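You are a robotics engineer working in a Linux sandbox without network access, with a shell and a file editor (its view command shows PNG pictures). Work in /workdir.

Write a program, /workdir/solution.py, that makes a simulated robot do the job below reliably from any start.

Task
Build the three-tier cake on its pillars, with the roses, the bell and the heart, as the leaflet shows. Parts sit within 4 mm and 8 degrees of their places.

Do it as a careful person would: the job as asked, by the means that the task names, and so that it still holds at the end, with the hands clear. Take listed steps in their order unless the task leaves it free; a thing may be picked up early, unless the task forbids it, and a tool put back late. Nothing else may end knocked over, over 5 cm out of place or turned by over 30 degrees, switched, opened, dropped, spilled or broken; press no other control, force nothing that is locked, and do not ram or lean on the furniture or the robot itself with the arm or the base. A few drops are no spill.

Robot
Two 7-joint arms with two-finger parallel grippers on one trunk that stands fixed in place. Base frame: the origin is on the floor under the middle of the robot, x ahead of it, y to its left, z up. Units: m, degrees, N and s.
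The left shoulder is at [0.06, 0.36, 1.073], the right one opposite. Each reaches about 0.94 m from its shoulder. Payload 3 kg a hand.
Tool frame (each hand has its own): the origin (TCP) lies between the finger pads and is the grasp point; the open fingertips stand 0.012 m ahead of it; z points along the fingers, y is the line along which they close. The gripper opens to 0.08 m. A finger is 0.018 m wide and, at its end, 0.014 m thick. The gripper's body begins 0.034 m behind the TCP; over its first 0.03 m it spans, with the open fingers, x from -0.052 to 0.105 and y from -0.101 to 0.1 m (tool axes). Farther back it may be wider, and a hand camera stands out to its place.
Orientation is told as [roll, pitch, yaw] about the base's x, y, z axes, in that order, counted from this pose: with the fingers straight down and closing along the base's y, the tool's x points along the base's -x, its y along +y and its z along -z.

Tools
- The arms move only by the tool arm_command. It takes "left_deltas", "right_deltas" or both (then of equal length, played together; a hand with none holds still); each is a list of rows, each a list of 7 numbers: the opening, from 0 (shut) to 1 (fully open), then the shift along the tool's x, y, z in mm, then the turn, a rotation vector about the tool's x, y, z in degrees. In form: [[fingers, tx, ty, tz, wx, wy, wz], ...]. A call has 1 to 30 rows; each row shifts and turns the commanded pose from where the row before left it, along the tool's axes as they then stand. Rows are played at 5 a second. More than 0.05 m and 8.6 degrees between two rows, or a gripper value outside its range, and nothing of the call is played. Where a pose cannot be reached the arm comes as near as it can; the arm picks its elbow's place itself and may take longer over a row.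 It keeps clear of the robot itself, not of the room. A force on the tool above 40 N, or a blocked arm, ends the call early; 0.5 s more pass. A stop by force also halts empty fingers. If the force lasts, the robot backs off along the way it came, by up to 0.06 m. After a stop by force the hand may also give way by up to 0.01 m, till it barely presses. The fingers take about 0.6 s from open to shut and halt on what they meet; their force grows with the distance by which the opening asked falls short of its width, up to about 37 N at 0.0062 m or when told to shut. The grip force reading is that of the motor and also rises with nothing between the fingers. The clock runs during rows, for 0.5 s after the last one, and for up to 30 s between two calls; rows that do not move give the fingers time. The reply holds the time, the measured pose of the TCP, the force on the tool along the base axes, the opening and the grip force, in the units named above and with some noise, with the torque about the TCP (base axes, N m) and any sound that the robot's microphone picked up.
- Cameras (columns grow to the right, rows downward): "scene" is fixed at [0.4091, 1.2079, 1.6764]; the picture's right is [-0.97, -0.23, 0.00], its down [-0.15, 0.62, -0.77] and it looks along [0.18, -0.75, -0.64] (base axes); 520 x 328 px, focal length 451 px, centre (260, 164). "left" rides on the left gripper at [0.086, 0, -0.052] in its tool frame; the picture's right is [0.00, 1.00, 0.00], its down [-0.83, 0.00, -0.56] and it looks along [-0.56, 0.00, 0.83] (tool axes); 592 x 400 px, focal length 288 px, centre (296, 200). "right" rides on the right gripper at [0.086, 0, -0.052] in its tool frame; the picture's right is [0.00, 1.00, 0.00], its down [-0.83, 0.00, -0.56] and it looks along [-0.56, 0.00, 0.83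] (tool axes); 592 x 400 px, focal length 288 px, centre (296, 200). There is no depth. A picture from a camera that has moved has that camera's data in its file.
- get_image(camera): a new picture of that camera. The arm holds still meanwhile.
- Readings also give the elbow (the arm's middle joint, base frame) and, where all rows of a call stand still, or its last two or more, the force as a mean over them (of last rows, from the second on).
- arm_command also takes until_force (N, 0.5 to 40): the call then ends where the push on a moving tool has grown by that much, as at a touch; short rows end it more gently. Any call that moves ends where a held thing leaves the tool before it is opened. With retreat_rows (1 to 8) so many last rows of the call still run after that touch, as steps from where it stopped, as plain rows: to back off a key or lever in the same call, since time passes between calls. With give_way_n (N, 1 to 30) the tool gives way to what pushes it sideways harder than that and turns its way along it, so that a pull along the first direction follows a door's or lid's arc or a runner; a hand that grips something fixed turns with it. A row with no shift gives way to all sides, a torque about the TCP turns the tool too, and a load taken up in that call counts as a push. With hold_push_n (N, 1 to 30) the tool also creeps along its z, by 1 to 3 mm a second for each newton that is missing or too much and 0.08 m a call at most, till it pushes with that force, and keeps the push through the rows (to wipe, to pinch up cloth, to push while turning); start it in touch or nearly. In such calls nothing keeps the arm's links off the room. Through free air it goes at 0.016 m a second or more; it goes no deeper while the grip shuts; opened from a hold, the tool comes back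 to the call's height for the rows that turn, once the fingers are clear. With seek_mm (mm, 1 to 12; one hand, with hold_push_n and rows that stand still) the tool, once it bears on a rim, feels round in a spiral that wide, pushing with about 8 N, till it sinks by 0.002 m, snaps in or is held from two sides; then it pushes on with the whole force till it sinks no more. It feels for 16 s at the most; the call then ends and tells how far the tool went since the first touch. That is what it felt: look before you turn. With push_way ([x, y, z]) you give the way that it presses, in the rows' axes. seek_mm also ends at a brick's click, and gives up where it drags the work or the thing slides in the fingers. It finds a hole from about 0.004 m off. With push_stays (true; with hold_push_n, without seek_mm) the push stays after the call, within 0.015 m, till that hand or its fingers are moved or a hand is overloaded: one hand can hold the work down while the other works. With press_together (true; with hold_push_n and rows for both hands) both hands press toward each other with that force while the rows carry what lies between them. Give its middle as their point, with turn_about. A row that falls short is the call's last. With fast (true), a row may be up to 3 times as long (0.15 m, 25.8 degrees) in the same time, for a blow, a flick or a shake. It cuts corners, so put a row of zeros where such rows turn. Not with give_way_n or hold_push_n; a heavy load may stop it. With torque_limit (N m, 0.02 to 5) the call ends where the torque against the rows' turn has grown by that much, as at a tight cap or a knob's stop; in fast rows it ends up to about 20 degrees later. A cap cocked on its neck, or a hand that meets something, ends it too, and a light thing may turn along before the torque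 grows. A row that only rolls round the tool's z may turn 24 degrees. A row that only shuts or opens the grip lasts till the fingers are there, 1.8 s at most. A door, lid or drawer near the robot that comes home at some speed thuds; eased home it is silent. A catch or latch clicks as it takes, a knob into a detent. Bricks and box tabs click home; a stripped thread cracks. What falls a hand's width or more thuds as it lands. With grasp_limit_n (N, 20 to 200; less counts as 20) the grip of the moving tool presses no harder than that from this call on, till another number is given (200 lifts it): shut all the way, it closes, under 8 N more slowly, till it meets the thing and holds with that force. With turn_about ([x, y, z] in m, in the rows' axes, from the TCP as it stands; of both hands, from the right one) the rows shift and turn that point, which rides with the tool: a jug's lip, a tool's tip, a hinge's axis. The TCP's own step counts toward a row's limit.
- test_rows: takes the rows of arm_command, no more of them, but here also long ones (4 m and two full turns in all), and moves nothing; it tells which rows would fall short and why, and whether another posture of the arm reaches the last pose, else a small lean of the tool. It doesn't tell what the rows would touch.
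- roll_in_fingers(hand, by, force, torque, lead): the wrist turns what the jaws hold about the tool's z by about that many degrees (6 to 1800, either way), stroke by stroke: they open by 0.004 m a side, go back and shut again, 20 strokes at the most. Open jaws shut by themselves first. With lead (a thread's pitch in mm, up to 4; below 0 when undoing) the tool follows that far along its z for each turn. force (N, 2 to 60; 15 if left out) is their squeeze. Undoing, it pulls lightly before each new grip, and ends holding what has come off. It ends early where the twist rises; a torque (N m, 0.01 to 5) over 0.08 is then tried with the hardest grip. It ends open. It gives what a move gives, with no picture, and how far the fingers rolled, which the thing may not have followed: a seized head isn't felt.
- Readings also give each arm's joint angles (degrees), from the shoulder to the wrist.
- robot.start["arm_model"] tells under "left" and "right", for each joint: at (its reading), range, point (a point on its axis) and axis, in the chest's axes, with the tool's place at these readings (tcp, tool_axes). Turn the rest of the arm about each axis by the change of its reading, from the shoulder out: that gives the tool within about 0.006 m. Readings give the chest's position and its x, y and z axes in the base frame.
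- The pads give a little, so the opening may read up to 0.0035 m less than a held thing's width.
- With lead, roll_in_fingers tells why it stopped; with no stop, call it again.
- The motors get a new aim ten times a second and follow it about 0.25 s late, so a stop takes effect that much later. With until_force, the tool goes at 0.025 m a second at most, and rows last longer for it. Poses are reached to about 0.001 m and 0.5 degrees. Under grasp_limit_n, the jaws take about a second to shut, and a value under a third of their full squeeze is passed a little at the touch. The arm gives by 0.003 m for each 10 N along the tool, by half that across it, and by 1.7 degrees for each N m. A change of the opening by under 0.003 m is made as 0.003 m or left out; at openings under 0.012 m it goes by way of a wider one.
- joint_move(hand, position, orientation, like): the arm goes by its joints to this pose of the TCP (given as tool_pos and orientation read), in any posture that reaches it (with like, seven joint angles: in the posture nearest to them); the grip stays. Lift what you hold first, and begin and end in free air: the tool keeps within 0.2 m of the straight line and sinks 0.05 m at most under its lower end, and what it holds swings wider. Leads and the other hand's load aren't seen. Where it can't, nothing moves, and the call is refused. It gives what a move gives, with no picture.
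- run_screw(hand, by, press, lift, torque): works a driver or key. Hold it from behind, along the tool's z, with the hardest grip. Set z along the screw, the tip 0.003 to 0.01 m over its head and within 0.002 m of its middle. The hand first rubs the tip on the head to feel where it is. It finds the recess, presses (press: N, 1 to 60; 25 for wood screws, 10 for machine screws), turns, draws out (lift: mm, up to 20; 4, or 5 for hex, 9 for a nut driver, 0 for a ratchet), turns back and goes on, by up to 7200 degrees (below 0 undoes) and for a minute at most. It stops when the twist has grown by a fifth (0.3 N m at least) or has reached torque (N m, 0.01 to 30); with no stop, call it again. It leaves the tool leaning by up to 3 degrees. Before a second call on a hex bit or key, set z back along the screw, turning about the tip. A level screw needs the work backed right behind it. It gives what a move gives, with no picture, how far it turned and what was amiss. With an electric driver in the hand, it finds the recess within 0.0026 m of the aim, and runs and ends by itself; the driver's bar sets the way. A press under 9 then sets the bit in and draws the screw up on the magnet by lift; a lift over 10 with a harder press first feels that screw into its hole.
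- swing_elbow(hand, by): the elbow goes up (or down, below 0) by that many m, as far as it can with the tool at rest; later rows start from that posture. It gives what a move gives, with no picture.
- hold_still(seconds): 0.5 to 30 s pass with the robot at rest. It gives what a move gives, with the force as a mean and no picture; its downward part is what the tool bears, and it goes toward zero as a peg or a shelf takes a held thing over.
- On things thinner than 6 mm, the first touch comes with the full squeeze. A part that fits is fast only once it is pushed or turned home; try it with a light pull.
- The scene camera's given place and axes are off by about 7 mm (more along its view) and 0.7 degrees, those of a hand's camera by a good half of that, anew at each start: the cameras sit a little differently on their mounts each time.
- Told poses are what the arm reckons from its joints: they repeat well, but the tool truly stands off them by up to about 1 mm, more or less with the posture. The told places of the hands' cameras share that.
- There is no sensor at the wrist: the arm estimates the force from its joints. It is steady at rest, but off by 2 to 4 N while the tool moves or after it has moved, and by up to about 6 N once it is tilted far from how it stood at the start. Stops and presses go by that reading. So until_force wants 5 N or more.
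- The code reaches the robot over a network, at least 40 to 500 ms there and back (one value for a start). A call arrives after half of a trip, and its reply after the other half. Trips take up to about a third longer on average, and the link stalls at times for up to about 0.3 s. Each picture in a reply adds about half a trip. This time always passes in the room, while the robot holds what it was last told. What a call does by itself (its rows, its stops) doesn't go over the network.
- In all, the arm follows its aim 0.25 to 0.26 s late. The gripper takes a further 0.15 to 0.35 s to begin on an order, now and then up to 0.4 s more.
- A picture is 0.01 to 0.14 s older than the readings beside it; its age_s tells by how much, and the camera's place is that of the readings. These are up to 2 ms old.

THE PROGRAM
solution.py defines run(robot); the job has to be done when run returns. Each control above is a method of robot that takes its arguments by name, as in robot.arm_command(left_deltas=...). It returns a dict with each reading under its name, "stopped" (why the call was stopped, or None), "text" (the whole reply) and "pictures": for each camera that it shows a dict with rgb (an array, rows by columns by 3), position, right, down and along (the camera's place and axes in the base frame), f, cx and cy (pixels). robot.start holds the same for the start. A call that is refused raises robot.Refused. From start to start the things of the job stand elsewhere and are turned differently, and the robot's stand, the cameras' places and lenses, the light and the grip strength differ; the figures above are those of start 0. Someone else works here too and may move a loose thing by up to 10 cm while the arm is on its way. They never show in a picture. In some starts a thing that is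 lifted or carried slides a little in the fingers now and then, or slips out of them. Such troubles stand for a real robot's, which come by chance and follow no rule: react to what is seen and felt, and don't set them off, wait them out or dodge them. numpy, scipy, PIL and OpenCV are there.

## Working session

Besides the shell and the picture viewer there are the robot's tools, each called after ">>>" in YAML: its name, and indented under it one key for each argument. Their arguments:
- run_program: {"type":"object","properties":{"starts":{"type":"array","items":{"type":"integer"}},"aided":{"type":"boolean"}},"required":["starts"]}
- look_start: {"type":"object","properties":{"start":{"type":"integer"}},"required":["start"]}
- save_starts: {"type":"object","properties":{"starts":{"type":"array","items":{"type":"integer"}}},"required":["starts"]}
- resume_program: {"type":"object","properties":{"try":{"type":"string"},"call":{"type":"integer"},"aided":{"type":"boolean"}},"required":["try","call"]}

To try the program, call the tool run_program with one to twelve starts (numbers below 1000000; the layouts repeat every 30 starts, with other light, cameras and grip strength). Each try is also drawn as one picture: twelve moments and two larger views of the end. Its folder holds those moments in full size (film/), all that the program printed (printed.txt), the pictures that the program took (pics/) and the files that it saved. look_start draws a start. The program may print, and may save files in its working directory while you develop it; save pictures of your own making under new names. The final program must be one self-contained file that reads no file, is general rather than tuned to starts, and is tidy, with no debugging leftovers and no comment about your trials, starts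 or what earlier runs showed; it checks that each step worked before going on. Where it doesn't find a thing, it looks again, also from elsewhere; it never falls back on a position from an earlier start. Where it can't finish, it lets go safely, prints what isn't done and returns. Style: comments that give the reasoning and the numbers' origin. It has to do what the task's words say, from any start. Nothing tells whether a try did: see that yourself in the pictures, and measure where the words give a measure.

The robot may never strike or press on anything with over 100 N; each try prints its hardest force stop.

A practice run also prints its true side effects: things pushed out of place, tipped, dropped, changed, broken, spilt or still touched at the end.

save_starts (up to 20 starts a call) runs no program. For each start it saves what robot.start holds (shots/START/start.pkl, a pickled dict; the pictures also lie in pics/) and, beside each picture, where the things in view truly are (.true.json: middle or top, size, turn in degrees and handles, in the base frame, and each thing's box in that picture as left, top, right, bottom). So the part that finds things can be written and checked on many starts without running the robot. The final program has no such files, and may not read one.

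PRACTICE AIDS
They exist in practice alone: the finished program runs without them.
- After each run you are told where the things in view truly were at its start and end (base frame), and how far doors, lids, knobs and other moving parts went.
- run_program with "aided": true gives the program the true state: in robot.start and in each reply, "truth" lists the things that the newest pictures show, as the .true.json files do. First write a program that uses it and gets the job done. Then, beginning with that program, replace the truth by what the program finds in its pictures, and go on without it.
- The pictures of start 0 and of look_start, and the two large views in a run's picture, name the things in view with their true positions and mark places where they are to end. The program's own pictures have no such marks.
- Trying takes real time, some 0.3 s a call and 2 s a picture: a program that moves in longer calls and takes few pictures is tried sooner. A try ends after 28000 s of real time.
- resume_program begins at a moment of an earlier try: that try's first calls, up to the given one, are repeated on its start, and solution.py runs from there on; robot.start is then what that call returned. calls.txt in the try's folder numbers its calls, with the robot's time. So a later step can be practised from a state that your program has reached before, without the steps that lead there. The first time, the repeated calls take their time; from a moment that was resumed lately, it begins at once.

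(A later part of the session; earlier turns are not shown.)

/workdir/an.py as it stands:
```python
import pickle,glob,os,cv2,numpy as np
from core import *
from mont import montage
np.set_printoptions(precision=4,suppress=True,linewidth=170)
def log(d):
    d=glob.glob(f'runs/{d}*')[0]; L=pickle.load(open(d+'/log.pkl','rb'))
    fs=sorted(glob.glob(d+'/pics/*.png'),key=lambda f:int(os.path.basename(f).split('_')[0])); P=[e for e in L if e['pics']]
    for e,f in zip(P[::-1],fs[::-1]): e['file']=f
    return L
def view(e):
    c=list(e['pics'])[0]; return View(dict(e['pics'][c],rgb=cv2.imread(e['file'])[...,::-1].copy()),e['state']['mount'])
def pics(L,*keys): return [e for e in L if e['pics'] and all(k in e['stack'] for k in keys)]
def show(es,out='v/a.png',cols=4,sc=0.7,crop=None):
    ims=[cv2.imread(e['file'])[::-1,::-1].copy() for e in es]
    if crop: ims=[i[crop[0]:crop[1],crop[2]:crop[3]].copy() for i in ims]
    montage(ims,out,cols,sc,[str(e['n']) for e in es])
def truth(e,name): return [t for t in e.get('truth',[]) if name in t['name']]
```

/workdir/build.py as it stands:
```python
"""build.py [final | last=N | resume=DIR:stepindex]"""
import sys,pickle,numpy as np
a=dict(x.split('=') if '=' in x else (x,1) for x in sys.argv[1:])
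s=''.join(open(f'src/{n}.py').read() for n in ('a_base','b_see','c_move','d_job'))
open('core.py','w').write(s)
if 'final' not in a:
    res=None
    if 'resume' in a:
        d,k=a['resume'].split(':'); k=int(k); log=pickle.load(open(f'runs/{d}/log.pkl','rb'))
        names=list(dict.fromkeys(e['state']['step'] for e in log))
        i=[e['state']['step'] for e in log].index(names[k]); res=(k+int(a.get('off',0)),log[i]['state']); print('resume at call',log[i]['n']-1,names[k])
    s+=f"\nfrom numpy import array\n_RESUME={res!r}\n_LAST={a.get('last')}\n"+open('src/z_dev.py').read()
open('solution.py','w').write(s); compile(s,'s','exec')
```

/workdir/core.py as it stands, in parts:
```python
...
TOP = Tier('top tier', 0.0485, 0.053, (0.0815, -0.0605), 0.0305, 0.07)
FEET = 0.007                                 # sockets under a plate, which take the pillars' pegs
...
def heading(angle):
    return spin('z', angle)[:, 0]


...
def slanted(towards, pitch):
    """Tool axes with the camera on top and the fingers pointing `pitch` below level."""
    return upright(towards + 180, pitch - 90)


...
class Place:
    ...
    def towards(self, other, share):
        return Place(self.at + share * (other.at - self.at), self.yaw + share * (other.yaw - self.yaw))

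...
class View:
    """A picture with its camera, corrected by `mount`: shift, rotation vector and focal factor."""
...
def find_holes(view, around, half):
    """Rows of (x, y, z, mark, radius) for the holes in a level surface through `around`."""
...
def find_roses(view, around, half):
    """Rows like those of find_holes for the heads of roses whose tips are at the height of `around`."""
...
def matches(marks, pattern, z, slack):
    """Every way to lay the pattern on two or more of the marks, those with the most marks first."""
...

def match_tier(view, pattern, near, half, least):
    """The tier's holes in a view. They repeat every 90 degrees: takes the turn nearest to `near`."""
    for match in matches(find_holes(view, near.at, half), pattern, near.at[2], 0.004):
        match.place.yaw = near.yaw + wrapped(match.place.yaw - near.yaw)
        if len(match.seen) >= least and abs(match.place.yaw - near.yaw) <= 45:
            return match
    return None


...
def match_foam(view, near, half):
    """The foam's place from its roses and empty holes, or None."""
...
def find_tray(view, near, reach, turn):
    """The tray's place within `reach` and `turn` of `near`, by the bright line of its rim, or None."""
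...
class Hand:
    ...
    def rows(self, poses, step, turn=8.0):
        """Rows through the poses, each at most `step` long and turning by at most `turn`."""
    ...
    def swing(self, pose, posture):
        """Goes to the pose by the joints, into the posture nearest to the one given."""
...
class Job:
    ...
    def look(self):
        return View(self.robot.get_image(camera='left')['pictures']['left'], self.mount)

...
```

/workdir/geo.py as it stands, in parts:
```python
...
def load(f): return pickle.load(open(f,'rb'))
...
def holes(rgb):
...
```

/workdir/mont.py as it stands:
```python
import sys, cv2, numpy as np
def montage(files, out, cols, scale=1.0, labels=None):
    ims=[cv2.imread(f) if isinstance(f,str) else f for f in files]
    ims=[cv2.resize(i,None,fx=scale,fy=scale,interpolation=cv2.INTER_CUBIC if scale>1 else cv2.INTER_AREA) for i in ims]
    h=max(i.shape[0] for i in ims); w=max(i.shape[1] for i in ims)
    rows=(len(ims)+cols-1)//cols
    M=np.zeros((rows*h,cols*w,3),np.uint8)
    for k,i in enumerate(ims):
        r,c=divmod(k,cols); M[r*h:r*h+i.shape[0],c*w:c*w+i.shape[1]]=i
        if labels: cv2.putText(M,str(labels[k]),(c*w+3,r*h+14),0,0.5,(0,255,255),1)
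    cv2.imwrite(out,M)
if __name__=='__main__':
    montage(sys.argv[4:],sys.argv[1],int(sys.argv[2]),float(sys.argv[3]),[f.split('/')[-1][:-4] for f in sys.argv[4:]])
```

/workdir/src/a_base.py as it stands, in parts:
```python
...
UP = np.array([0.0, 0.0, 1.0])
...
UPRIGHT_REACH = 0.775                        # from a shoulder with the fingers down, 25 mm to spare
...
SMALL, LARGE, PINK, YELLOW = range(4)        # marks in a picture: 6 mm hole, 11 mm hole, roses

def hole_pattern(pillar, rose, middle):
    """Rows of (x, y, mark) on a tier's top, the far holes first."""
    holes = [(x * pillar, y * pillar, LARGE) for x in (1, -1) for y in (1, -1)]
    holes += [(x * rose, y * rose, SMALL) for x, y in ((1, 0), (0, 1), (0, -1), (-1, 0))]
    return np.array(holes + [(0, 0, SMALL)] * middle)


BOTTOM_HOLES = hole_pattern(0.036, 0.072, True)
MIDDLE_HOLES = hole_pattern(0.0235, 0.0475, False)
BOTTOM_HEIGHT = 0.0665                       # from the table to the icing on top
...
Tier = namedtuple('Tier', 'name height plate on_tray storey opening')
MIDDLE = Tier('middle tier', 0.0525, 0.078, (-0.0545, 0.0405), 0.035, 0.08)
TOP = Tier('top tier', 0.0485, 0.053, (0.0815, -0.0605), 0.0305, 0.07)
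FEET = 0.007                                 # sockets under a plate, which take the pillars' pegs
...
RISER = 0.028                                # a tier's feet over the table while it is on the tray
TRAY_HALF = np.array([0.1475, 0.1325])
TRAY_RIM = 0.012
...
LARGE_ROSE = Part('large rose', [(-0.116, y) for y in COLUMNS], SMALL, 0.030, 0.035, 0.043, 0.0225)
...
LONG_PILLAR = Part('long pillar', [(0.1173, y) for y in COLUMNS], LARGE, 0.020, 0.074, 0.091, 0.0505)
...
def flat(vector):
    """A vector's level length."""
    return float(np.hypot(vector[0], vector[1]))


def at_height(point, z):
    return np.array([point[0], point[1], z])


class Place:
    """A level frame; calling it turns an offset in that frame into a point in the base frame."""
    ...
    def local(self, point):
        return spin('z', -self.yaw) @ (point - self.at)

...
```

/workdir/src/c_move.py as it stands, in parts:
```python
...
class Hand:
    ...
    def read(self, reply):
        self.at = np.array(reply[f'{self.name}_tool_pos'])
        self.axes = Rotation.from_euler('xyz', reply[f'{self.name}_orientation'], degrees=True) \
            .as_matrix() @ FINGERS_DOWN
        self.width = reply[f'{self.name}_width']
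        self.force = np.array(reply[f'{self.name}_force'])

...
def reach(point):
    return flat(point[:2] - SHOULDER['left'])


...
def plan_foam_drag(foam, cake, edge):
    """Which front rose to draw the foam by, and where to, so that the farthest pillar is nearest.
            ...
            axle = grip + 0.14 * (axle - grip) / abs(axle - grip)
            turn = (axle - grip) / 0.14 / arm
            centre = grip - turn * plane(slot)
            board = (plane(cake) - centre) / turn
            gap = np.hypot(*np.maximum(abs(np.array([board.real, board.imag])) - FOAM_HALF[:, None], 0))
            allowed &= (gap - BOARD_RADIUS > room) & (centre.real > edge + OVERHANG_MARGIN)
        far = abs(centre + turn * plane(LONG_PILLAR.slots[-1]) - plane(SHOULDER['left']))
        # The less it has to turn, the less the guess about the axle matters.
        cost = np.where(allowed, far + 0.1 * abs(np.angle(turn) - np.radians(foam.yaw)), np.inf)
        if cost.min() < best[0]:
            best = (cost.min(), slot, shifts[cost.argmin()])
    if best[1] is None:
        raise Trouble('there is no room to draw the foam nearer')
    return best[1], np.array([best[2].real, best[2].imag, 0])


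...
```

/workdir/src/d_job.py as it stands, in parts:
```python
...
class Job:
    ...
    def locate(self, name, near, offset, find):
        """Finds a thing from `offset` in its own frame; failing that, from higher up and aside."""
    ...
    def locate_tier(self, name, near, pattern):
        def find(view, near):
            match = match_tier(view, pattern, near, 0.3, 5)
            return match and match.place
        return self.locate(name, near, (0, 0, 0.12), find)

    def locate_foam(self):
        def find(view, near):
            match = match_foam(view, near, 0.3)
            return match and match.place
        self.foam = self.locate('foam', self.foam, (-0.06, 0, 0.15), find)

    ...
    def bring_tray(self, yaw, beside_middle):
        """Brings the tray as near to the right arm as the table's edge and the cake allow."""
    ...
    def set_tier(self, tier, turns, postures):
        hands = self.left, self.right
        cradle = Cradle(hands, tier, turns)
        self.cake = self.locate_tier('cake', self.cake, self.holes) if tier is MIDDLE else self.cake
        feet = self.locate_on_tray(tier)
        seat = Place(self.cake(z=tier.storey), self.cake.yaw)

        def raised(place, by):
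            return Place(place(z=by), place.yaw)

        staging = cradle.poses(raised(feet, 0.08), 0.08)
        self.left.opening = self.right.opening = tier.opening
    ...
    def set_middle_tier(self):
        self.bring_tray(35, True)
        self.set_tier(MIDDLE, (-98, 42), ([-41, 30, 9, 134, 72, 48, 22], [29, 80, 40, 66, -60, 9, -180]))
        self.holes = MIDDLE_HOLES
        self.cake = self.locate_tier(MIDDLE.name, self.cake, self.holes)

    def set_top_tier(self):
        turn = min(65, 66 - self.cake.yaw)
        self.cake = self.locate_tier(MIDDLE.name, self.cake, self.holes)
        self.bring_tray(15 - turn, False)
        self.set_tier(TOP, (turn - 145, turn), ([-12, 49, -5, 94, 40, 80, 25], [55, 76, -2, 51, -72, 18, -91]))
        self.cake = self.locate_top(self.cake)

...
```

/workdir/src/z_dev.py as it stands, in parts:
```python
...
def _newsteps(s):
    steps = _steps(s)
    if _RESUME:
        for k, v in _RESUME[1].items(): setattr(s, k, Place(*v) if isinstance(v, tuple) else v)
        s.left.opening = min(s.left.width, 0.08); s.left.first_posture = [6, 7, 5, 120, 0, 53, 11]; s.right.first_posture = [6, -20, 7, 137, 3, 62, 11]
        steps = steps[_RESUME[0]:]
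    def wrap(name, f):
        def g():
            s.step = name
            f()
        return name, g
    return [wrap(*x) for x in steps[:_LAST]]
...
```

View /workdir/v/a.png

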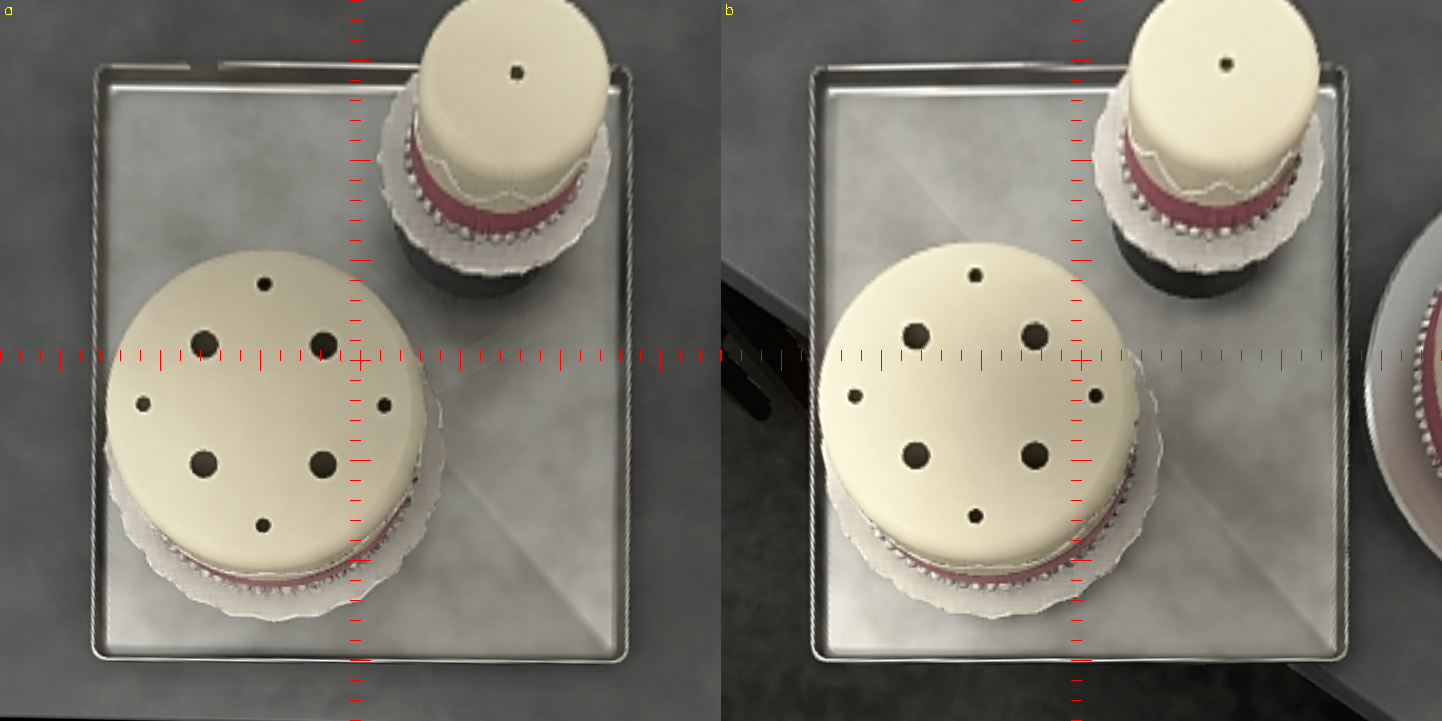

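```bash
cd /workdir && python3 - <<'E'
import re
def sub(f,a,b):
    s=open(f).read(); assert a in s,a; open(f,'w').write(s.replace(a,b))
A,B,C,D=[f'src/{n}.py' for n in ('a_base','b_see','c_move','d_job')]
sub(A,"TRAY_HALF = np.array([0.1475, 0.1325])","TRAY_HALF = np.array([0.1496, 0.1345])")
sub(A,"(-0.0545, 0.0405)","(-0.0532, 0.0408)")
sub(A,"(0.0815, -0.0605)","(0.0815, -0.0595)")
sub(A,"""    return np.array(holes + [(0, 0, SMALL)] * middle)""","""    return np.array(holes + [(*hole[:2], colour) for hole in holes[4:]] + [(0, 0, SMALL)] * middle)""")
sub(A,"def hole_pattern(pillar, rose, middle):\n    \"\"\"Rows of (x, y, mark) on a tier's top, the far holes first.\"\"\"","def hole_pattern(pillar, rose, colour, middle):\n    \"\"\"Rows of (x, y, mark) on a tier's top: the holes, far ones first, and the roses in them.\"\"\"")
sub(A,"0.072, True)","0.072, PINK, True)"); sub(A,"0.0475, False)","0.0475, YELLOW, False)")
sub(B,"""def match_tier(view, pattern, near, half, least):
    \"\"\"The tier's holes in a view. They repeat every 90 degrees: takes the turn nearest to `near`.\"\"\"
    for match in matches(find_holes(view, near.at, half), pattern, near.at[2], 0.004):""","""def match_tier(view, pattern, near, half, least, roses=False):
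    \"\"\"The tier's marks in a view. They repeat every 90 degrees: takes the turn nearest to `near`.\"\"\"
    marks = find_holes(view, near.at, half)
    if roses:
        marks = np.vstack([marks, find_roses(view, near.at - UP * LARGE_ROSE.depth, half)])
    for match in matches(marks, pattern, near.at[2], 0.004):""")
sub(C,"far + 0.1 * abs(np.angle(turn) - np.radians(foam.yaw)), np.inf)","np.maximum(far, UPRIGHT_REACH + 0.025) + 0.1 * abs(np.angle(turn) - np.radians(foam.yaw))\n                        + 0.05 * abs(shifts), np.inf)")
sub(D,"""    def locate_foam(self):""","""    def check_cake(self):
        \"\"\"Finds the cake again. Roses tell its place less exactly than the bare holes did before.\"\"\"
        def find(view, near):
            match = match_tier(view, self.holes, near, 0.3, 4, roses=True)
            return match and match.place
        cake = self.locate('cake', self.cake, (0, 0, 0.14), find)
        print('cake',((cake.at-self.cake.at)*1000).round(1),round(cake.yaw-self.cake.yaw,1))
        if flat(cake.at - self.cake.at) > 0.0025 or abs(cake.yaw - self.cake.yaw) > 2.5:
            self.cake = cake

    def locate_foam(self):""")
sub(D,"self.cake = self.locate_tier('cake', self.cake, self.holes) if tier is MIDDLE else self.cake","self.check_cake()")
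sub(D,"""        self.cake = self.locate_tier(MIDDLE.name, self.cake, self.holes)
        self.bring_tray(15""","""        self.bring_tray(15""")
E
cat > ed.py <<'E'
A,B,C,D,Z=[f'/workdir/src/{n}.py' for n in ('a_base','b_see','c_move','d_job','z_dev')]
def sub(f,a,b):
    s=open(f).read(); assert s.count(a)==1,(s.count(a),a); open(f,'w').write(s.replace(a,b))
def between(f,a,b,new):
    s=open(f).read(); assert s.count(a)==1,(s.count(a),a); i=s.index(a); j=s.index(b,i+1) if b else len(s); open(f,'w').write(s[:i]+new+s[j:])
E
python3 build.py resume=022_start0:5 && python3 - <<'E'
from an import *
lay=pickle.load(open('lay.pkl','rb'))
d=np.array([Place(l['M'][0],l['M'][1]).local(np.array(l['T'][0])) for l in lay]); print(d.mean(0),d.std(0))
L=log('022')
for e in pics(L,'locate_tray')[-2:]:
    v=view(e); M=truth(e,'middle')[0]; P=Place(M['centre'],M['yaw']+90); tc=Place(at_height(P(0.0532,-0.0408),0.752),P.yaw)
    r=find_tray(v,Place(tc.at+[0.03,-0.05,0],tc.yaw+11.3),0.11,30); print(find_tray.score,r.at-tc.at,r.yaw-tc.yaw)
e=L[-1]; e=pics(L,'locate_tier')[-5]; c=Place(*e['state']['cake']); m=match_tier(view(e),BOTTOM_HOLES,c,0.3,4,True); print(len(m.seen),m.place.at-c.at,m.place.yaw-c.yaw,m.error)
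for i in (0,1,15,21,25,27):
    s=pickle.load(open(f'/workdir/shots/{i}/start.pkl','rb')); f=match_foam(View(s['pictures']['right'],np.zeros(7)),Place([0.7,-0.1,0.76],0),0.3).place
    sl,sh=plan_foam_drag(f,np.array(lay[i]['C'][0]),0.516); print(i,f.at.round(3),round(f.yaw),sl,sh, reach(f(*LONG_PILLAR.slots[-1])+sh))
E
```

```text
resume at call 295 the middle tier
[ 0.1351 -0.0999 -0.002 ] [0.0006 0.0008 0.    ]
0.19588369 [-0.0003 -0.0002  0.    ] -0.2999999999999996
0.18178119 [-0.0013  0.0012  0.    ] 0.29999999999999716
4 [ 0.0012 -0.      0.    ] -0.05334266318129721 0.0009244714121995988
0 [ 0.714 -0.106  0.76 ] 2 (-0.116, 0.031) [-0.13   0.064  0.   ] 0.8099519724122453
1 [ 0.718 -0.132  0.76 ] 9 (-0.116, 0.031) [-0.142  0.016  0.   ] 0.8488350364082079
15 [ 0.71  -0.154  0.76 ] -4 (-0.116, 0.093) [-0.134  0.12   0.   ] 0.7982167922488579
21 [ 0.716 -0.105  0.76 ] 6 (-0.116, 0.031) [-0.138  0.024  0.   ] 0.8290407590311905
25 [ 0.717 -0.096  0.76 ] 0 (-0.116, 0.031) [-0.11   0.088  0.   ] 0.808825880324861
27 [ 0.736 -0.097  0.76 ] -1 (-0.116, 0.031) [-0.15  0.08  0.  ] 0.7963788269042547
```

>>> resume_program:
  try: "022_start0"
  call: 295
  aided: true

```text
start 0: the program ran to its end; ended at 426 s after 20 calls; force stops 0; side effects: none; picture: runs/023_start0/film.png
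truly, at the start (base frame, m): bottom cake tier middle [0.716, 0.183, 0.773], turned -87.0 degrees; middle cake tier middle [0.647, 0.536, 0.794], turned -89.0 degrees; top cake tier middle [0.783, 0.438, 0.792], turned -89.0 degrees; large sugar rose middle [0.603, -0.013, 0.766], turned -89.0 degrees; small sugar rose middle [0.66, -0.011, 0.764], turned -89.0 degrees; short pillar middle [0.776, -0.008, 0.78], turned -89.0 degrees; long pillar middle [0.836, -0.007, 0.789], turned -89.0 degrees; large sugar rose middle [0.604, -0.075, 0.766], turned -89.0 degrees; small sugar rose middle [0.661, -0.073, 0.764], turned -89.0 degrees; short pillar middle [0.777, -0.07, 0.78], turned -89.0 degrees; long pillar middle [0.837, -0.069, 0.789], turned -89.0 degrees; large sugar rose middle [0.605, -0.137, 0.766], turned -89.0 degrees; small sugar rose middle [0.662, -0.135, 0.764], turned -89.0 degrees; short pillar middle [0.778, -0.132, 0.78], turned -89.0 degrees; long pillar middle [0.838, -0.131, 0.789], turned -89.0 degrees; large sugar rose middle [0.607, -0.199, 0.766], turned -89.0 degrees
truly, at the end (base frame, m): bottom cake tier middle [0.716, 0.183, 0.773], turned -87.0 degrees; middle cake tier middle [0.508, 0.407, 0.794], turned -55.0 degrees; top cake tier middle [0.676, 0.402, 0.792], turned -55.0 degrees; large sugar rose middle [0.787, 0.187, 0.806], turned -86.0 degrees; small sugar rose middle [0.528, 0.039, 0.764], turned -95.0 degrees; short pillar middle [0.644, 0.028, 0.78], turned -95.0 degrees; long pillar middle [0.749, 0.221, 0.802], turned -87.0 degrees; large sugar rose middle [0.712, 0.255, 0.806], turned -81.0 degrees; small sugar rose middle [0.523, -0.023, 0.764], turned -95.0 degrees; short pillar middle [0.639, -0.034, 0.78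], turned -95.0 degrees; long pillar middle [0.753, 0.149, 0.802], turned -87.0 degrees; large sugar rose middle [0.72, 0.111, 0.806], turned -87.0 degrees; small sugar rose middle [0.517, -0.085, 0.764], turned -95.0 degrees; short pillar middle [0.634, -0.096, 0.78], turned -95.0 degrees; long pillar middle [0.677, 0.217, 0.802], turned -86.0 degrees; large sugar rose middle [0.644, 0.179, 0.806], turned -86.0 degrees
Stopped: the cake was not found. Not done: the middle tier, the small roses, the short pillars, the top tier, the heart, putting the tray back, putting the foam back
calls 20
```

```bash
cd /workdir && python3 - <<'E'
from an import *
L=log('023'); es=pics(L,'check_cake'); show(es,cols=3,sc=0.8)
for e in es:
    c=Place(*e['state']['cake']); print(find_roses(view(e),c.at-UP*0.0225,0.3))
E
```

```text
[[0.6429 0.1795 0.8175 2.     0.0167]
 [0.7119 0.2558 0.8175 2.     0.0172]
 [0.7185 0.1106 0.8175 2.     0.0171]
 [0.7872 0.1876 0.8175 2.     0.0178]]
[[0.6438 0.179  0.8175 2.     0.0166]
 [0.7126 0.2549 0.8175 2.     0.0168]
 [0.719  0.1104 0.8175 2.     0.0167]
 [0.7879 0.1869 0.8175 2.     0.0173]]
[[0.6428 0.1776 0.8175 2.     0.0168]
 [0.7114 0.2539 0.8175 2.     0.0162]
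 [0.7182 0.1092 0.8175 2.     0.0177]
 [0.7872 0.1856 0.8175 2.     0.0176]]
[[0.6447 0.1792 0.8175 2.     0.0169]
 [0.7131 0.2549 0.8175 2.     0.0179]
 [0.7202 0.1106 0.8175 2.     0.0169]
 [0.7894 0.1869 0.8175 2.     0.0181]]
[[ 0.6442  0.178   0.8175  2.      0.0165]
 [ 0.7131  0.2541  0.8175  2.      0.0171]
 [ 0.7195  0.1093  0.8175  2.      0.0171]
 [ 0.7891  0.1862  0.8175  2.      0.018 ]
 [ 0.5092 -0.0563  0.815   3.      0.0108]
 [ 0.5145 -0.0012  0.815   3.      0.0105]
 [ 0.5194  0.0535  0.815   3.      0.0102]]
```

View /workdir/v/a.png

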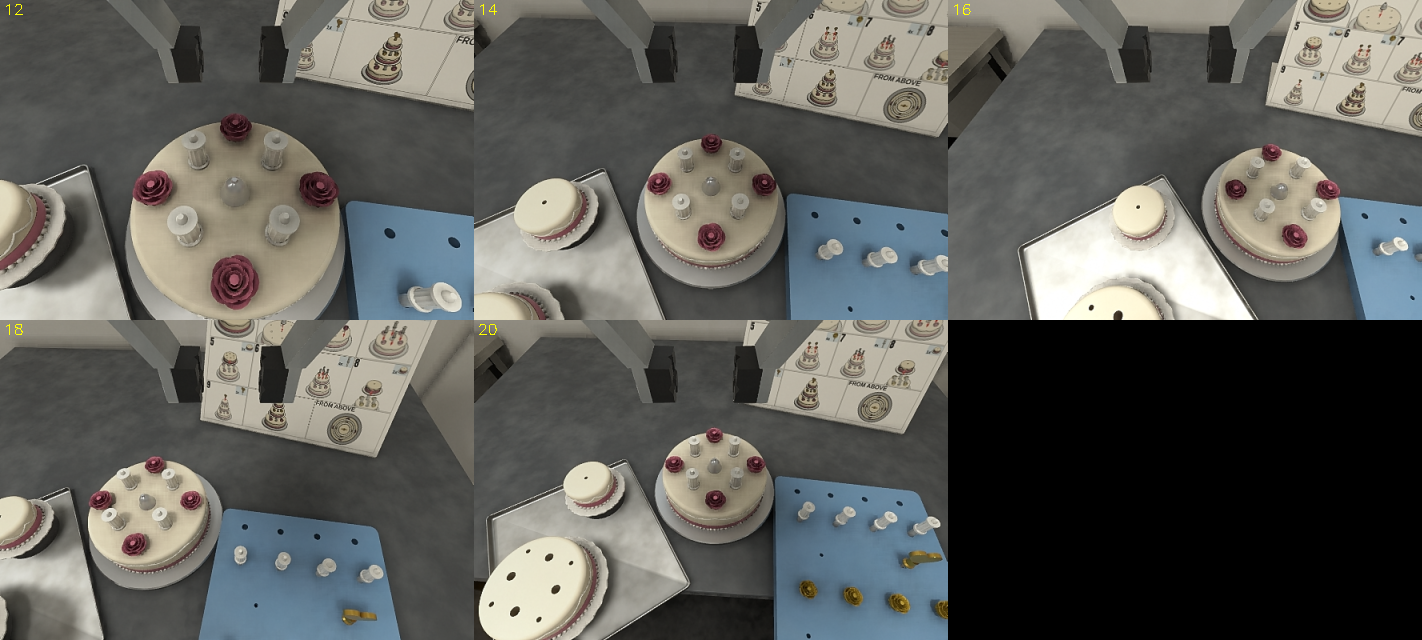

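```bash
cd /workdir && python3 - <<'E'
from ed import *
sub(Z,"        s.left.opening = min(","        s.holes = BOTTOM_HOLES if s.holes[0, 0] > 0.03 else MIDDLE_HOLES\n        s.left.opening = min(")
E
python3 build.py resume=022_start0:5
```

```text
resume at call 295 the middle tier
```

>>> resume_program:
  try: "022_start0"
  call: 295
  aided: true

```text
start 0: the program ran to its end; ended at 829 s after 287 calls; force stops 0; side effects: tc top is still touched; picture: runs/024_start0/film.png
truly, at the start (base frame, m): bottom cake tier middle [0.716, 0.183, 0.773], turned -87.0 degrees; middle cake tier middle [0.647, 0.536, 0.794], turned -89.0 degrees; top cake tier middle [0.783, 0.438, 0.792], turned -89.0 degrees; large sugar rose middle [0.603, -0.013, 0.766], turned -89.0 degrees; small sugar rose middle [0.66, -0.011, 0.764], turned -89.0 degrees; short pillar middle [0.776, -0.008, 0.78], turned -89.0 degrees; long pillar middle [0.836, -0.007, 0.789], turned -89.0 degrees; large sugar rose middle [0.604, -0.075, 0.766], turned -89.0 degrees; small sugar rose middle [0.661, -0.073, 0.764], turned -89.0 degrees; short pillar middle [0.777, -0.07, 0.78], turned -89.0 degrees; long pillar middle [0.837, -0.069, 0.789], turned -89.0 degrees; large sugar rose middle [0.605, -0.137, 0.766], turned -89.0 degrees; small sugar rose middle [0.662, -0.135, 0.764], turned -89.0 degrees; short pillar middle [0.778, -0.132, 0.78], turned -89.0 degrees; long pillar middle [0.838, -0.131, 0.789], turned -89.0 degrees; large sugar rose middle [0.607, -0.199, 0.766], turned -89.0 degrees
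truly, at the end (base frame, m): bottom cake tier middle [0.716, 0.183, 0.773], turned -87.0 degrees; middle cake tier middle [0.715, 0.184, 0.868], turned -87.0 degrees; top cake tier middle [0.727, 0.172, 0.958], turned -75.0 degrees; large sugar rose middle [0.712, 0.255, 0.806], turned -81.0 degrees; small sugar rose middle [0.712, 0.232, 0.893], turned -87.0 degrees; long pillar middle [0.677, 0.217, 0.802], turned -86.0 degrees; large sugar rose middle [0.644, 0.179, 0.806], turned -86.0 degrees; small sugar rose middle [0.667, 0.182, 0.893], turned -86.0 degrees; heart topper middle [0.574, -0.124, 0.779], turned -95.0 degrees; decoration board middle [0.578, -0.06, 0.75], turned -95.0 degrees; tier tray middle [0.575, 0.437, 0.754], turned -136.0 degrees; cake leaflet middle [1.035, -0.081, 0.873], turned -104.0 degrees
cake [ 0.6 -0.8  0. ] -0.2
middle tier [-0.0009  0.0012  0.0007] 0.1
cake [ 0.7 -0.4  0. ] -0.3
Stopped: the top tier is not where it should be. Not done: the top tier, the heart, putting the tray back, putting the foam back
calls 287
```

```bash
cd /workdir && python3 - <<'E'
from an import *
L=log('024'); es=pics(L,'set_tier','sight_tier'); show(es,cols=5,sc=0.6)
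for e in L:
    if 'set_top_tier' in e['stack'] and 'set_tier' in e['stack'] and ('carry' in e['stack'] or 'slide' in e['stack'] or 'swing' in e['stack']):
        t=truth(e,'top cake'); print(e['n'],e['stack'][1],e['left_tool_pos'],e['right_tool_pos'],np.round(e['left_force']),np.round(e['right_force']),np.round(e['right_joint angles']).astype(int),[(x['centre'],x['yaw']+90,x['tilt']) for x in t])
E
```

```text
274 set_tier [0.653, 0.4207, 0.901] [0.3494, -0.4501, 1.1007] [1. 1. 0.] [-0.  2.  0.] [ -5 -48 -10 155  -8  73 -10] [([0.586, 0.337, 0.792], -47.0, 0)]
276 set_tier [0.6531, 0.4209, 0.9006] [0.4812, 0.308, 0.9002] [ 1.  1. -1.] [-2. -1. -0.] [ 55  45   8  85 -81  37 -74] [([0.586, 0.337, 0.792], -47.0, 0)]
278 slide [0.6268, 0.3884, 0.7827] [0.5212, 0.3194, 0.7813] [1. 1. 0.] [-0. -1.  0.] [ 55  65   5  68 -84  34 -72] [([0.586, 0.337, 0.792], -47.0, 0)]
280 slide [0.6145, 0.3736, 0.7656] [0.5401, 0.324, 0.7659] [ 1.  1. -1.] [-2.  2. -0.] [ 54  70   6  60 -82  34 -75] [([0.586, 0.337, 0.792], -47.0, 0)]
282 carry [0.6147, 0.3742, 0.7805] [0.5387, 0.3244, 0.7811] [ 2.  0. -0.] [-3.  0. -1.] [ 54  68   6  62 -82  34 -75] [([0.586, 0.337, 0.803], -46.0, 1)]
284 carry [0.6136, 0.374, 0.9624] [0.5389, 0.325, 0.9628] [ 2.  1. -1.] [-1.  1. -2.] [ 51  48  11  74 -73  39 -88] [([0.586, 0.338, 0.986], -47.0, 3)]
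285 carry [0.7047, 0.23, 0.962] [0.6955, 0.1425, 0.9611] [ 0.  2. -2.] [-2.  1.  0.] [ -10   67   60   87  -56   14 -188] [([0.72, 0.179, 0.964], 10.0, 24)]
286 carry [0.7048, 0.231, 0.9344] [0.6943, 0.1421, 0.9353] [1. 1. 1.] [-2.  1. -0.] [  -9   68   58   87  -57   12 -187] [([0.727, 0.172, 0.958], 15.0, 27)]
```

View /workdir/v/a.png

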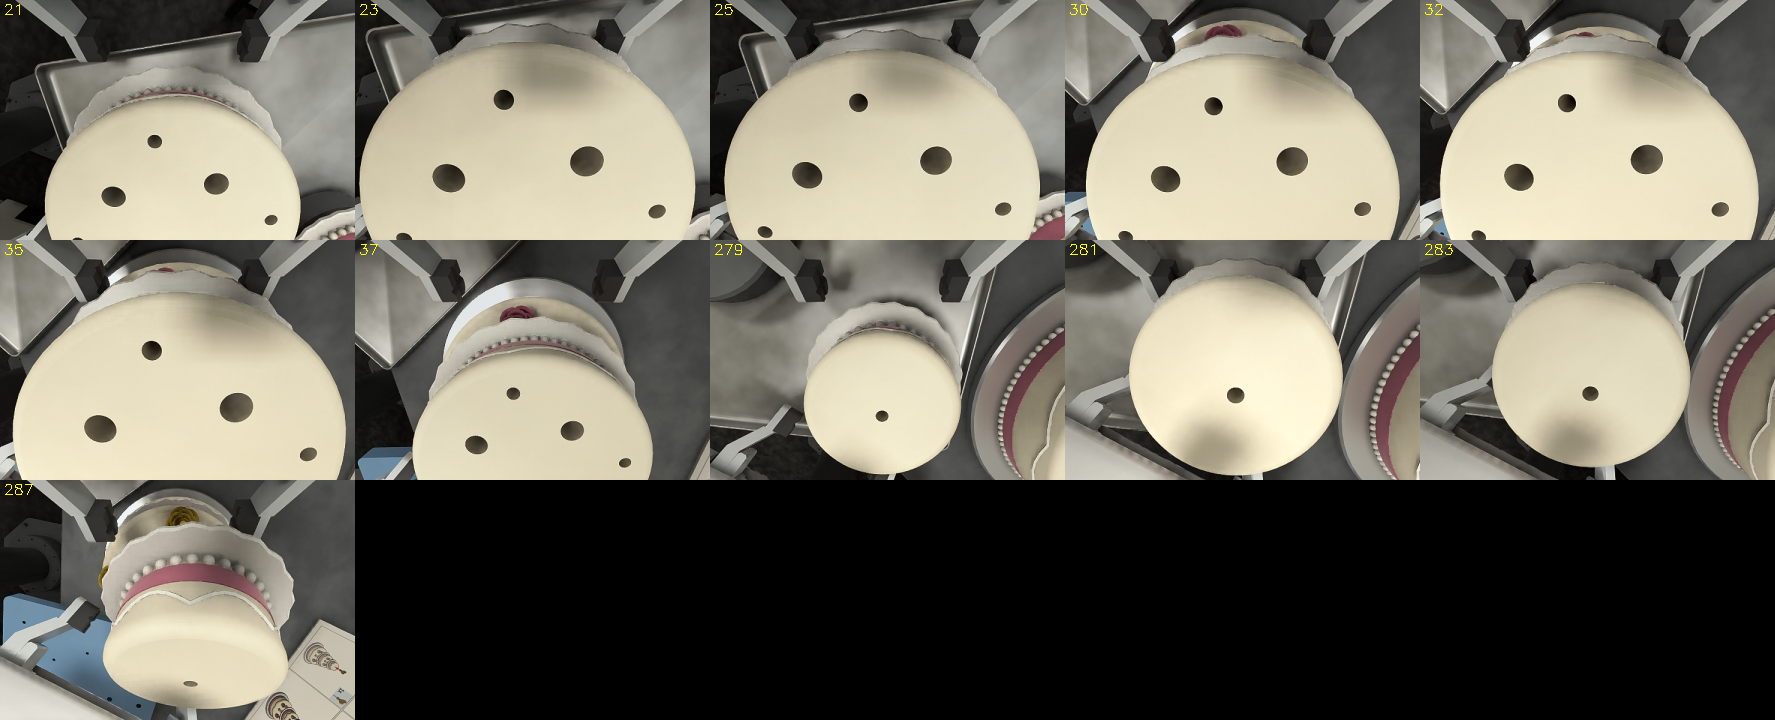

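```bash
cd /workdir && python3 - <<'E'
from an import *
L=log('024')
for e in L:
    if 'set_middle_tier' in e['stack'] and 'set_tier' in e['stack'] and ('carry' in e['stack'] or 'slide' in e['stack'] or 'swing' in e['stack']):
        t=truth(e,'middle'); print(e['n'],e['stack'][1],len(e['kw'].get('left_deltas',[])),e['clock'],e['left_tool_pos'],e['right_tool_pos'],np.round(e['left_force']),np.round(e['right_force']),np.round(e['right_joint angles']).astype(int),[(x['centre'],x['yaw']+90,x['tilt']) for x in t])
for e in L[282:286]: print(e['n'],e['clock'],len(e['kw'].get('left_deltas',[])))
print(L[284]['text'][-300:]); print(L[275]['state'])
E
tail -15 runs/024_start0/calls.txt | head -4; head -2 runs/024_start0/calls.txt
```

```text
16 set_tier 0 422.1 [0.4502, 0.5313, 0.9005] [0.3499, -0.4495, 1.1008] [ 2.  2. -0.] [-1.  2.  2.] [ -6 -48 -10 155  -8  72 -10] [([0.508, 0.409, 0.794], 34.0, 0)]
18 set_tier 0 430.1 [0.4498, 0.5313, 0.9007] [0.4718, 0.2783, 0.9011] [ 1.  2. -1.] [-3.  0.  0.] [  27   50   25   96  -67  -11 -149] [([0.508, 0.409, 0.794], 34.0, 0)]
20 slide 4 433.1 [0.4677, 0.4928, 0.7818] [0.4826, 0.3183, 0.7824] [ 0.  3. -2.] [-2.  1.  2.] [  34   70   21   76  -61  -12 -156] [([0.508, 0.409, 0.794], 34.0, 0)]
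22 slide 5 435.4 [0.4747, 0.4746, 0.7667] [0.4879, 0.3369, 0.7659] [ 1.  2. -3.] [-3.  1.  1.] [  33   77   27   69  -62   -7 -162] [([0.508, 0.409, 0.794], 34.0, 0)]
24 carry 13 439.2 [0.4754, 0.4757, 0.7809] [0.4883, 0.336, 0.7809] [-1.  4. -3.] [-3. -0. -2.] [  31   75   30   71  -62   -6 -162] [([0.509, 0.408, 0.806], 33.0, 1)]
26 carry 12 442.7 [0.4742, 0.4756, 0.8776] [0.4873, 0.3371, 0.8781] [ 1.  3. -4.] [-1.  2.  0.] [  26   64   36   81  -62   -1 -162] [([0.508, 0.408, 0.903], 34.0, 2)]
27 carry 30 449.5 [0.7127, 0.2636, 0.8781] [0.6561, 0.1373, 0.8793] [ 2.  3. -3.] [-3. -1. -3.] [  39   49   -8   95  -45  -19 -141] [([0.71, 0.187, 0.904], 6.0, 4)]
28 carry 4 451.0 [0.7205, 0.2568, 0.8779] [0.6616, 0.131, 0.8799] [ 2.  3. -2.] [-3.  0. -2.] [  38   49   -8   95  -44  -19 -140] [([0.717, 0.18, 0.904], 5.0, 4)]
29 carry 9 453.6 [0.7221, 0.2564, 0.8519] [0.6627, 0.1306, 0.8509] [ 1.  2. -3.] [-3. -1.  1.] [  40   53  -11   93  -42  -22 -140] [([0.718, 0.179, 0.877], 5.0, 2)]
31 carry 6 455.9 [0.7211, 0.2614, 0.8502] [0.6589, 0.1377, 0.8511] [ 3.  2. -2.] [-1. -0. -2.] [  44   53  -14   94  -38  -22 -140] [([0.715, 0.185, 0.876], 3.0, 4)]
33 carry 11 459.3 [0.7216, 0.2613, 0.8401] [0.6583, 0.1373, 0.8399] [ 2.  2. -1.] [-2.  2. -2.] [  45   55  -15   93  -37  -23 -140] [([0.715, 0.184, 0.868], 4.0, 0)]
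34 carry 1 460.2 [0.7202, 0.2608, 0.8402] [0.6585, 0.1368, 0.8399] [ 2.  2. -1.] [-2.  0. -2.] [  45   54  -15   93  -37  -22 -140] [([0.715, 0.184, 0.868], 4.0, 0)]
36 slide 6 462.6 [0.7238, 0.2841, 0.8584] [0.6419, 0.1219, 0.8583] [ 1.  2. -2.] [-3.  2. -0.] [  48   50  -18  100  -36  -25 -140] [([0.715, 0.184, 0.868], 4.0, 0)]
38 slide 6 464.9 [0.7354, 0.3762, 0.9353] [0.5753, 0.0585, 0.937] [ 1.  0. -2.] [-2.  0. -1.] [  57   30  -27  125  -36  -29 -144] [([0.715, 0.184, 0.868], 4.0, 0)]
40 set_tier 0 471.0 [0.7349, 0.3761, 0.9358] [0.4001, -0.0995, 1.0497] [ 1.  2. -1.] [-2.  1.  1.] [ 13 -21  24 142  10  57  30] [([0.715, 0.184, 0.868], 4.0, 0)]
43 set_tier 0 476.7 [0.7343, 0.3761, 0.9852] [0.3492, -0.4501, 1.1006] [-1.  1. -1.] [-2.  1.  0.] [ -5 -48 -10 155  -8  73 -10] [([0.715, 0.184, 0.868], 4.0, 0)]
568 798.4 s arm_command
569 800.4 s joint_move
570 803.1 s arm_command
571 806.5 s joint_move
1 1.9 s arm_command
2 3.4 s arm_commandTraceback (most recent call last):
  File "<stdin>", line 6, in <module>
KeyError: 'clock'
```

```bash
cd /workdir && cat > exp1.py <<'E'
class Cr:
    def __init__(s,job,tier,turns,g,a):
        s.hands=job.left,job.right; s.tier,s.turns,s.g,s.a=tier,turns,g,a; s.r=job.robot
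        for h in s.hands: h.opening=g
    def poses(s,feet,pitch=40,back=0,inn=0):
        out=[]
        for t in s.turns:
            ax=slanted(feet.yaw+t,pitch); rim=np.sqrt(s.tier.plate**2-s.g**2/4)-inn
            out.append((feet(z=FEET)-rim*heading(feet.yaw+t)-ax@[0.009,0,0.012-s.a+back],ax))
        return out
    def go(s,feet,n,pitch=40,back=0,inn=0):
        f0,p0,b0,i0=s.st; s.st=(feet,pitch,back,inn)
        for h,p in zip(s.hands,s.last): h.at,h.axes=p
        steps=[s.poses(f0.towards(feet,k),p0+(pitch-p0)*k,b0+(back-b0)*k,i0+(inn-i0)*k) for k in np.linspace(0,1,n+1)[1:]]
        l,r=(h.rows([p[i] for p in steps],1,180) for i,h in enumerate(s.hands)); s.last=steps[-1]
        for i in range(0,n,30):
            rep=s.r.arm_command(left_deltas=l[i:i+30],right_deltas=r[i:i+30])
            if rep['stopped']: print('STOP',rep['stopped'][:80])
        for h in s.hands: h.read(rep)
        s.rep=rep
    def show(s,tag):
        t=[t for t in s.rep['truth'] if t['name']==s.tier.name.replace(' ',' cake ')][0]; f=s.st[0]
        print(tag,((t['centre']-f(z=s.tier.height/2))*1000).round(),round(t['yaw']+90-f.yaw),'tilt',t['tilt'],'err',[round(1000*np.linalg.norm(h.at-p[0]),1) for h,p in zip(s.hands,s.last)],np.round(s.rep['right_joint angles']).astype(int),np.round(s.rep['left_joint angles']).astype(int)[[3,5]])
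        return Place(at_height(t['centre'],0.768),t['yaw']+90)
def raised(p,by): return Place(p(z=by),p.yaw)
def run(robot):
    job=Job(robot); feet=Place([0.586,0.337,0.768],-47); seat=Place([0.715,0.184,0.9255],3); job.look()
    first=True
    for turns,g,a,pitch,n in CONF:
        c=Cr(job,TOP,turns,g,a); c.st=(raised(feet,0.08),40,0.08,0); c.last=c.poses(*c.st); print(turns,g,a,pitch,n)
        job.left.swing(c.last[0],[-12,49,-5,94,40,80,25]); job.right.swing(c.last[1],[55,76,-2,51,-72,18,-91])
        c.go(raised(feet,-0.002),5,40,0.08); c.go(raised(feet,-0.002),6,40,0.02); c.go(raised(feet,-0.002),5); job.look()
        c.go(raised(feet,0.012),12); c.show('lift'); up=Place(at_height(feet.at,0.96),feet.yaw)
        c.go(raised(feet,0.06),12,(40+pitch)/2); c.go(up,24,pitch); c.show('up')
        c.go(raised(seat,0.035),n,pitch); c.show('there'); c.go(up,n,pitch); c.show('back')
        c.go(raised(feet,0.06),24,(40+pitch)/2); c.go(raised(feet,0.012),12); c.show('low'); c.go(raised(feet,-0.002),12); feet=c.show('down')
        c.go(c.st[0],8,40,0.08); c.go(raised(c.st[0],0.08),4,40,0.08)
E
cat core.py exp1.py > solution.py; echo "CONF=[((-100,63),0.07,0.0104,25,60),((-100,63),0.08,0.015,40,60),((-100,63),0.06,0.0104,40,60),((-100,63),0.07,0.0104,40,60)]" >> solution.py
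```

```text
(no output)
```

>>> resume_program:
  try: "024_start0"
  call: 571
  aided: true

```text
start 0: the program crashed; ended at 876 s after 21 calls; force stops 1, the hardest at 40 N; side effects: tc top broken; picture: runs/025_start0/film.png
truly, at the start (base frame, m): bottom cake tier middle [0.716, 0.183, 0.773], turned -87.0 degrees; middle cake tier middle [0.647, 0.536, 0.794], turned -89.0 degrees; top cake tier middle [0.783, 0.438, 0.792], turned -89.0 degrees; large sugar rose middle [0.603, -0.013, 0.766], turned -89.0 degrees; small sugar rose middle [0.66, -0.011, 0.764], turned -89.0 degrees; short pillar middle [0.776, -0.008, 0.78], turned -89.0 degrees; long pillar middle [0.836, -0.007, 0.789], turned -89.0 degrees; large sugar rose middle [0.604, -0.075, 0.766], turned -89.0 degrees; small sugar rose middle [0.661, -0.073, 0.764], turned -89.0 degrees; short pillar middle [0.777, -0.07, 0.78], turned -89.0 degrees; long pillar middle [0.837, -0.069, 0.789], turned -89.0 degrees; large sugar rose middle [0.605, -0.137, 0.766], turned -89.0 degrees; small sugar rose middle [0.662, -0.135, 0.764], turned -89.0 degrees; short pillar middle [0.778, -0.132, 0.78], turned -89.0 degrees; long pillar middle [0.838, -0.131, 0.789], turned -89.0 degrees; large sugar rose middle [0.607, -0.199, 0.766], turned -89.0 degrees
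truly, at the end (base frame, m): bottom cake tier middle [0.716, 0.183, 0.773], turned -87.0 degrees; middle cake tier middle [0.715, 0.184, 0.868], turned -86.0 degrees; top cake tier middle [0.699, 0.411, 0.788], turned -53.0 degrees; small sugar rose middle [0.762, 0.187, 0.893], turned -73.0 degrees; short pillar middle [0.644, 0.028, 0.78], turned -95.0 degrees; large sugar rose middle [0.712, 0.255, 0.806], turned -81.0 degrees; small sugar rose middle [0.64, -0.008, 0.768], turned -94.0 degrees; long pillar middle [0.677, 0.217, 0.802], turned -86.0 degrees; large sugar rose middle [0.644, 0.179, 0.806], turned -86.0 degrees; long pillar middle [0.682, 0.146, 0.802], turned -92.0 degrees; tier tray middle [0.577, 0.406, 0.754], turned -56.0 degrees; decoration board middle [0.578, -0.06, 0.75], turned -95.0 degrees
(-100, 63) 0.07 0.0104 25 60
STOP stopped in row 3 (left hand): the force on the tool passed its limit at 40 N (th
STOP stopped in row 9 (left hand): the held thing left the tool; the commanded pose i
lift [ 92.  60. -16.] 85 tilt 0 err [np.float64(51.0), np.float64(44.8)] [ 56  59   5  75 -85  34 -69] [ 64 102]
up [  92.   60. -196.] 85 tilt 0 err [np.float64(47.5), np.float64(45.2)] [ 61  40   0  85 -92  40 -64] [ 27 140]
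there [ -37.  213. -197.] 35 tilt 0 err [np.float64(45.4), np.float64(45.3)] [  -2   63   52   67 -159  -18  -76] [82 71]
back [  92.   60. -196.] 85 tilt 0 err [np.float64(46.2), np.float64(44.7)] [  22   56   58   87 -122   67  -72] [ 34 136]
low [ 93.  60. -16.] 85 tilt 0 err [np.float64(49.9), np.float64(45.2)] [  26   74   53   76 -120   60  -75] [ 65 100]
down [98. 64. -4.] 82 tilt 4 err [np.float64(55.6), np.float64(46.4)] [  26   76   54   76 -122   60  -75] [66 98]
STOP stopped in row 4 (left hand): the held thing left the tool; the commanded pose i
(-100, 63) 0.08 0.015 40 60
Traceback (most recent call last):
  File "solution.py", line 979, in run
    job.left.swing(c.last[0],[-12,49,-5,94,40,80,25]); job.right.swing(c.last[1],[55,76,-2,51,-72,18,-91])
                                                       ~~~~~~~~~~~~~~~^^^^^^^^^^^^^^^^^^^^^^^^^^^^^^^^^^^^
  File "solution.py", line 458, in swing
    self.read(self.robot.joint_move(hand=self.name, position=pose[0].tolist(),
              ~~~~~~~~~~~~~~~~~~~~~^^^^^^^^^^^^^^^^^^^^^^^^^^^^^^^^^^^^^^^^^^^
Refused: it found no way there; nothing moved
```

View /workdir/runs/025_start0/film.png

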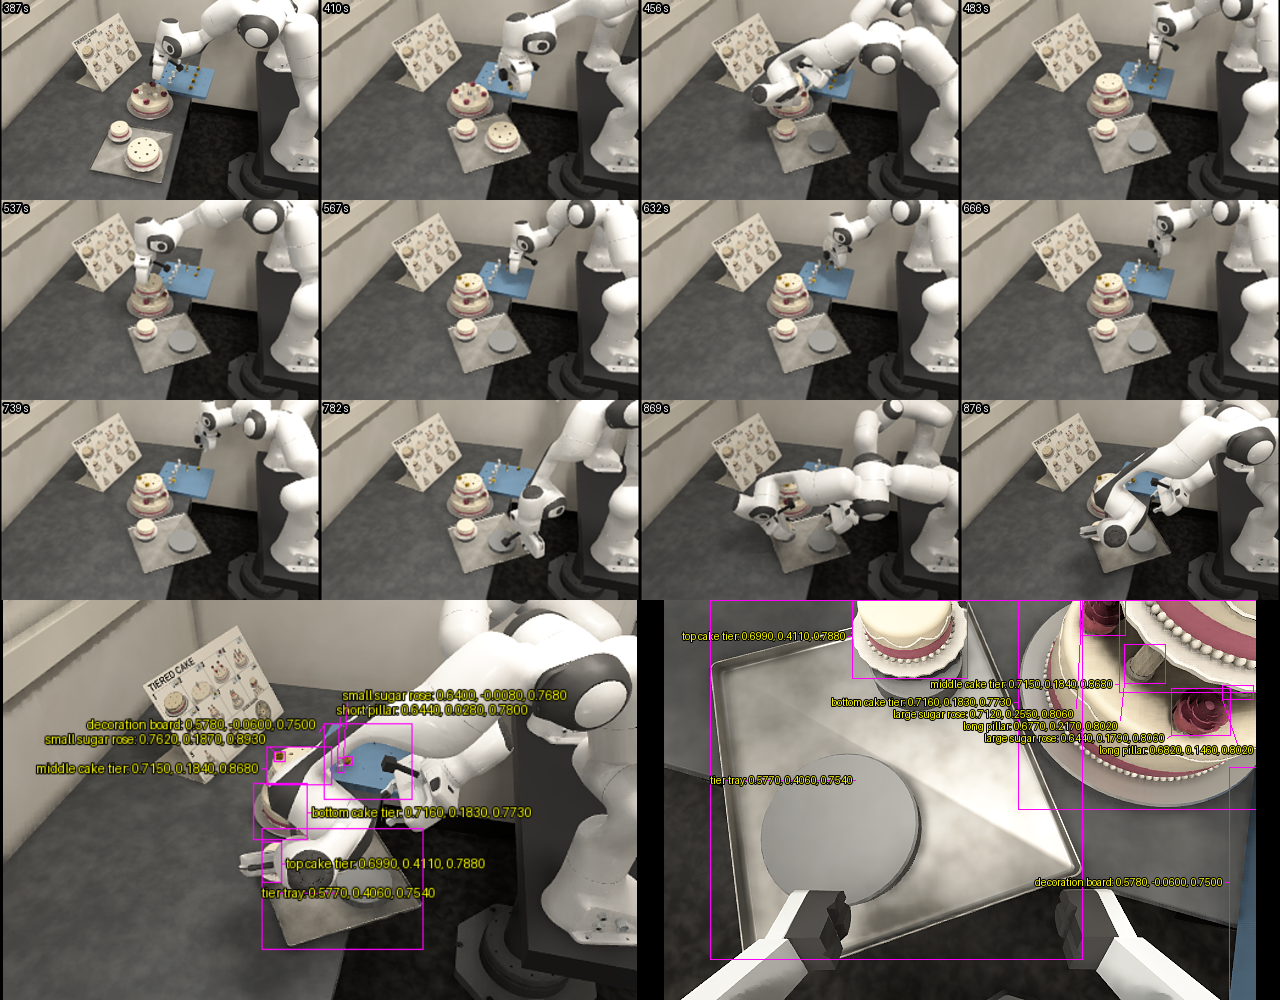

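```bash
cd /workdir && for n in 295 296 300 330 340 360 380 400 450 500 570; do echo $(sed -n ${n}p runs/024_start0/calls.txt) '|' $(sed -n ${n}p runs/025_start0/calls.txt); done
```

```text
295 387.0 s get_image | 295 387.0 s get_image
296 390.5 s arm_command | 296 390.5 s arm_command
300 398.4 s arm_command | 300 398.4 s arm_command
330 460.5 s get_image | 330 460.5 s get_image
340 479.5 s get_image | 340 479.5 s get_image
360 504.7 s get_image | 360 505.3 s get_image
380 531.2 s arm_command | 380 531.6 s arm_command
400 557.0 s arm_command | 400 557.4 s arm_command
450 619.2 s get_image | 450 619.0 s get_image
500 690.0 s arm_command | 500 691.4 s arm_command
570 803.1 s arm_command | 570 806.8 s arm_command
```

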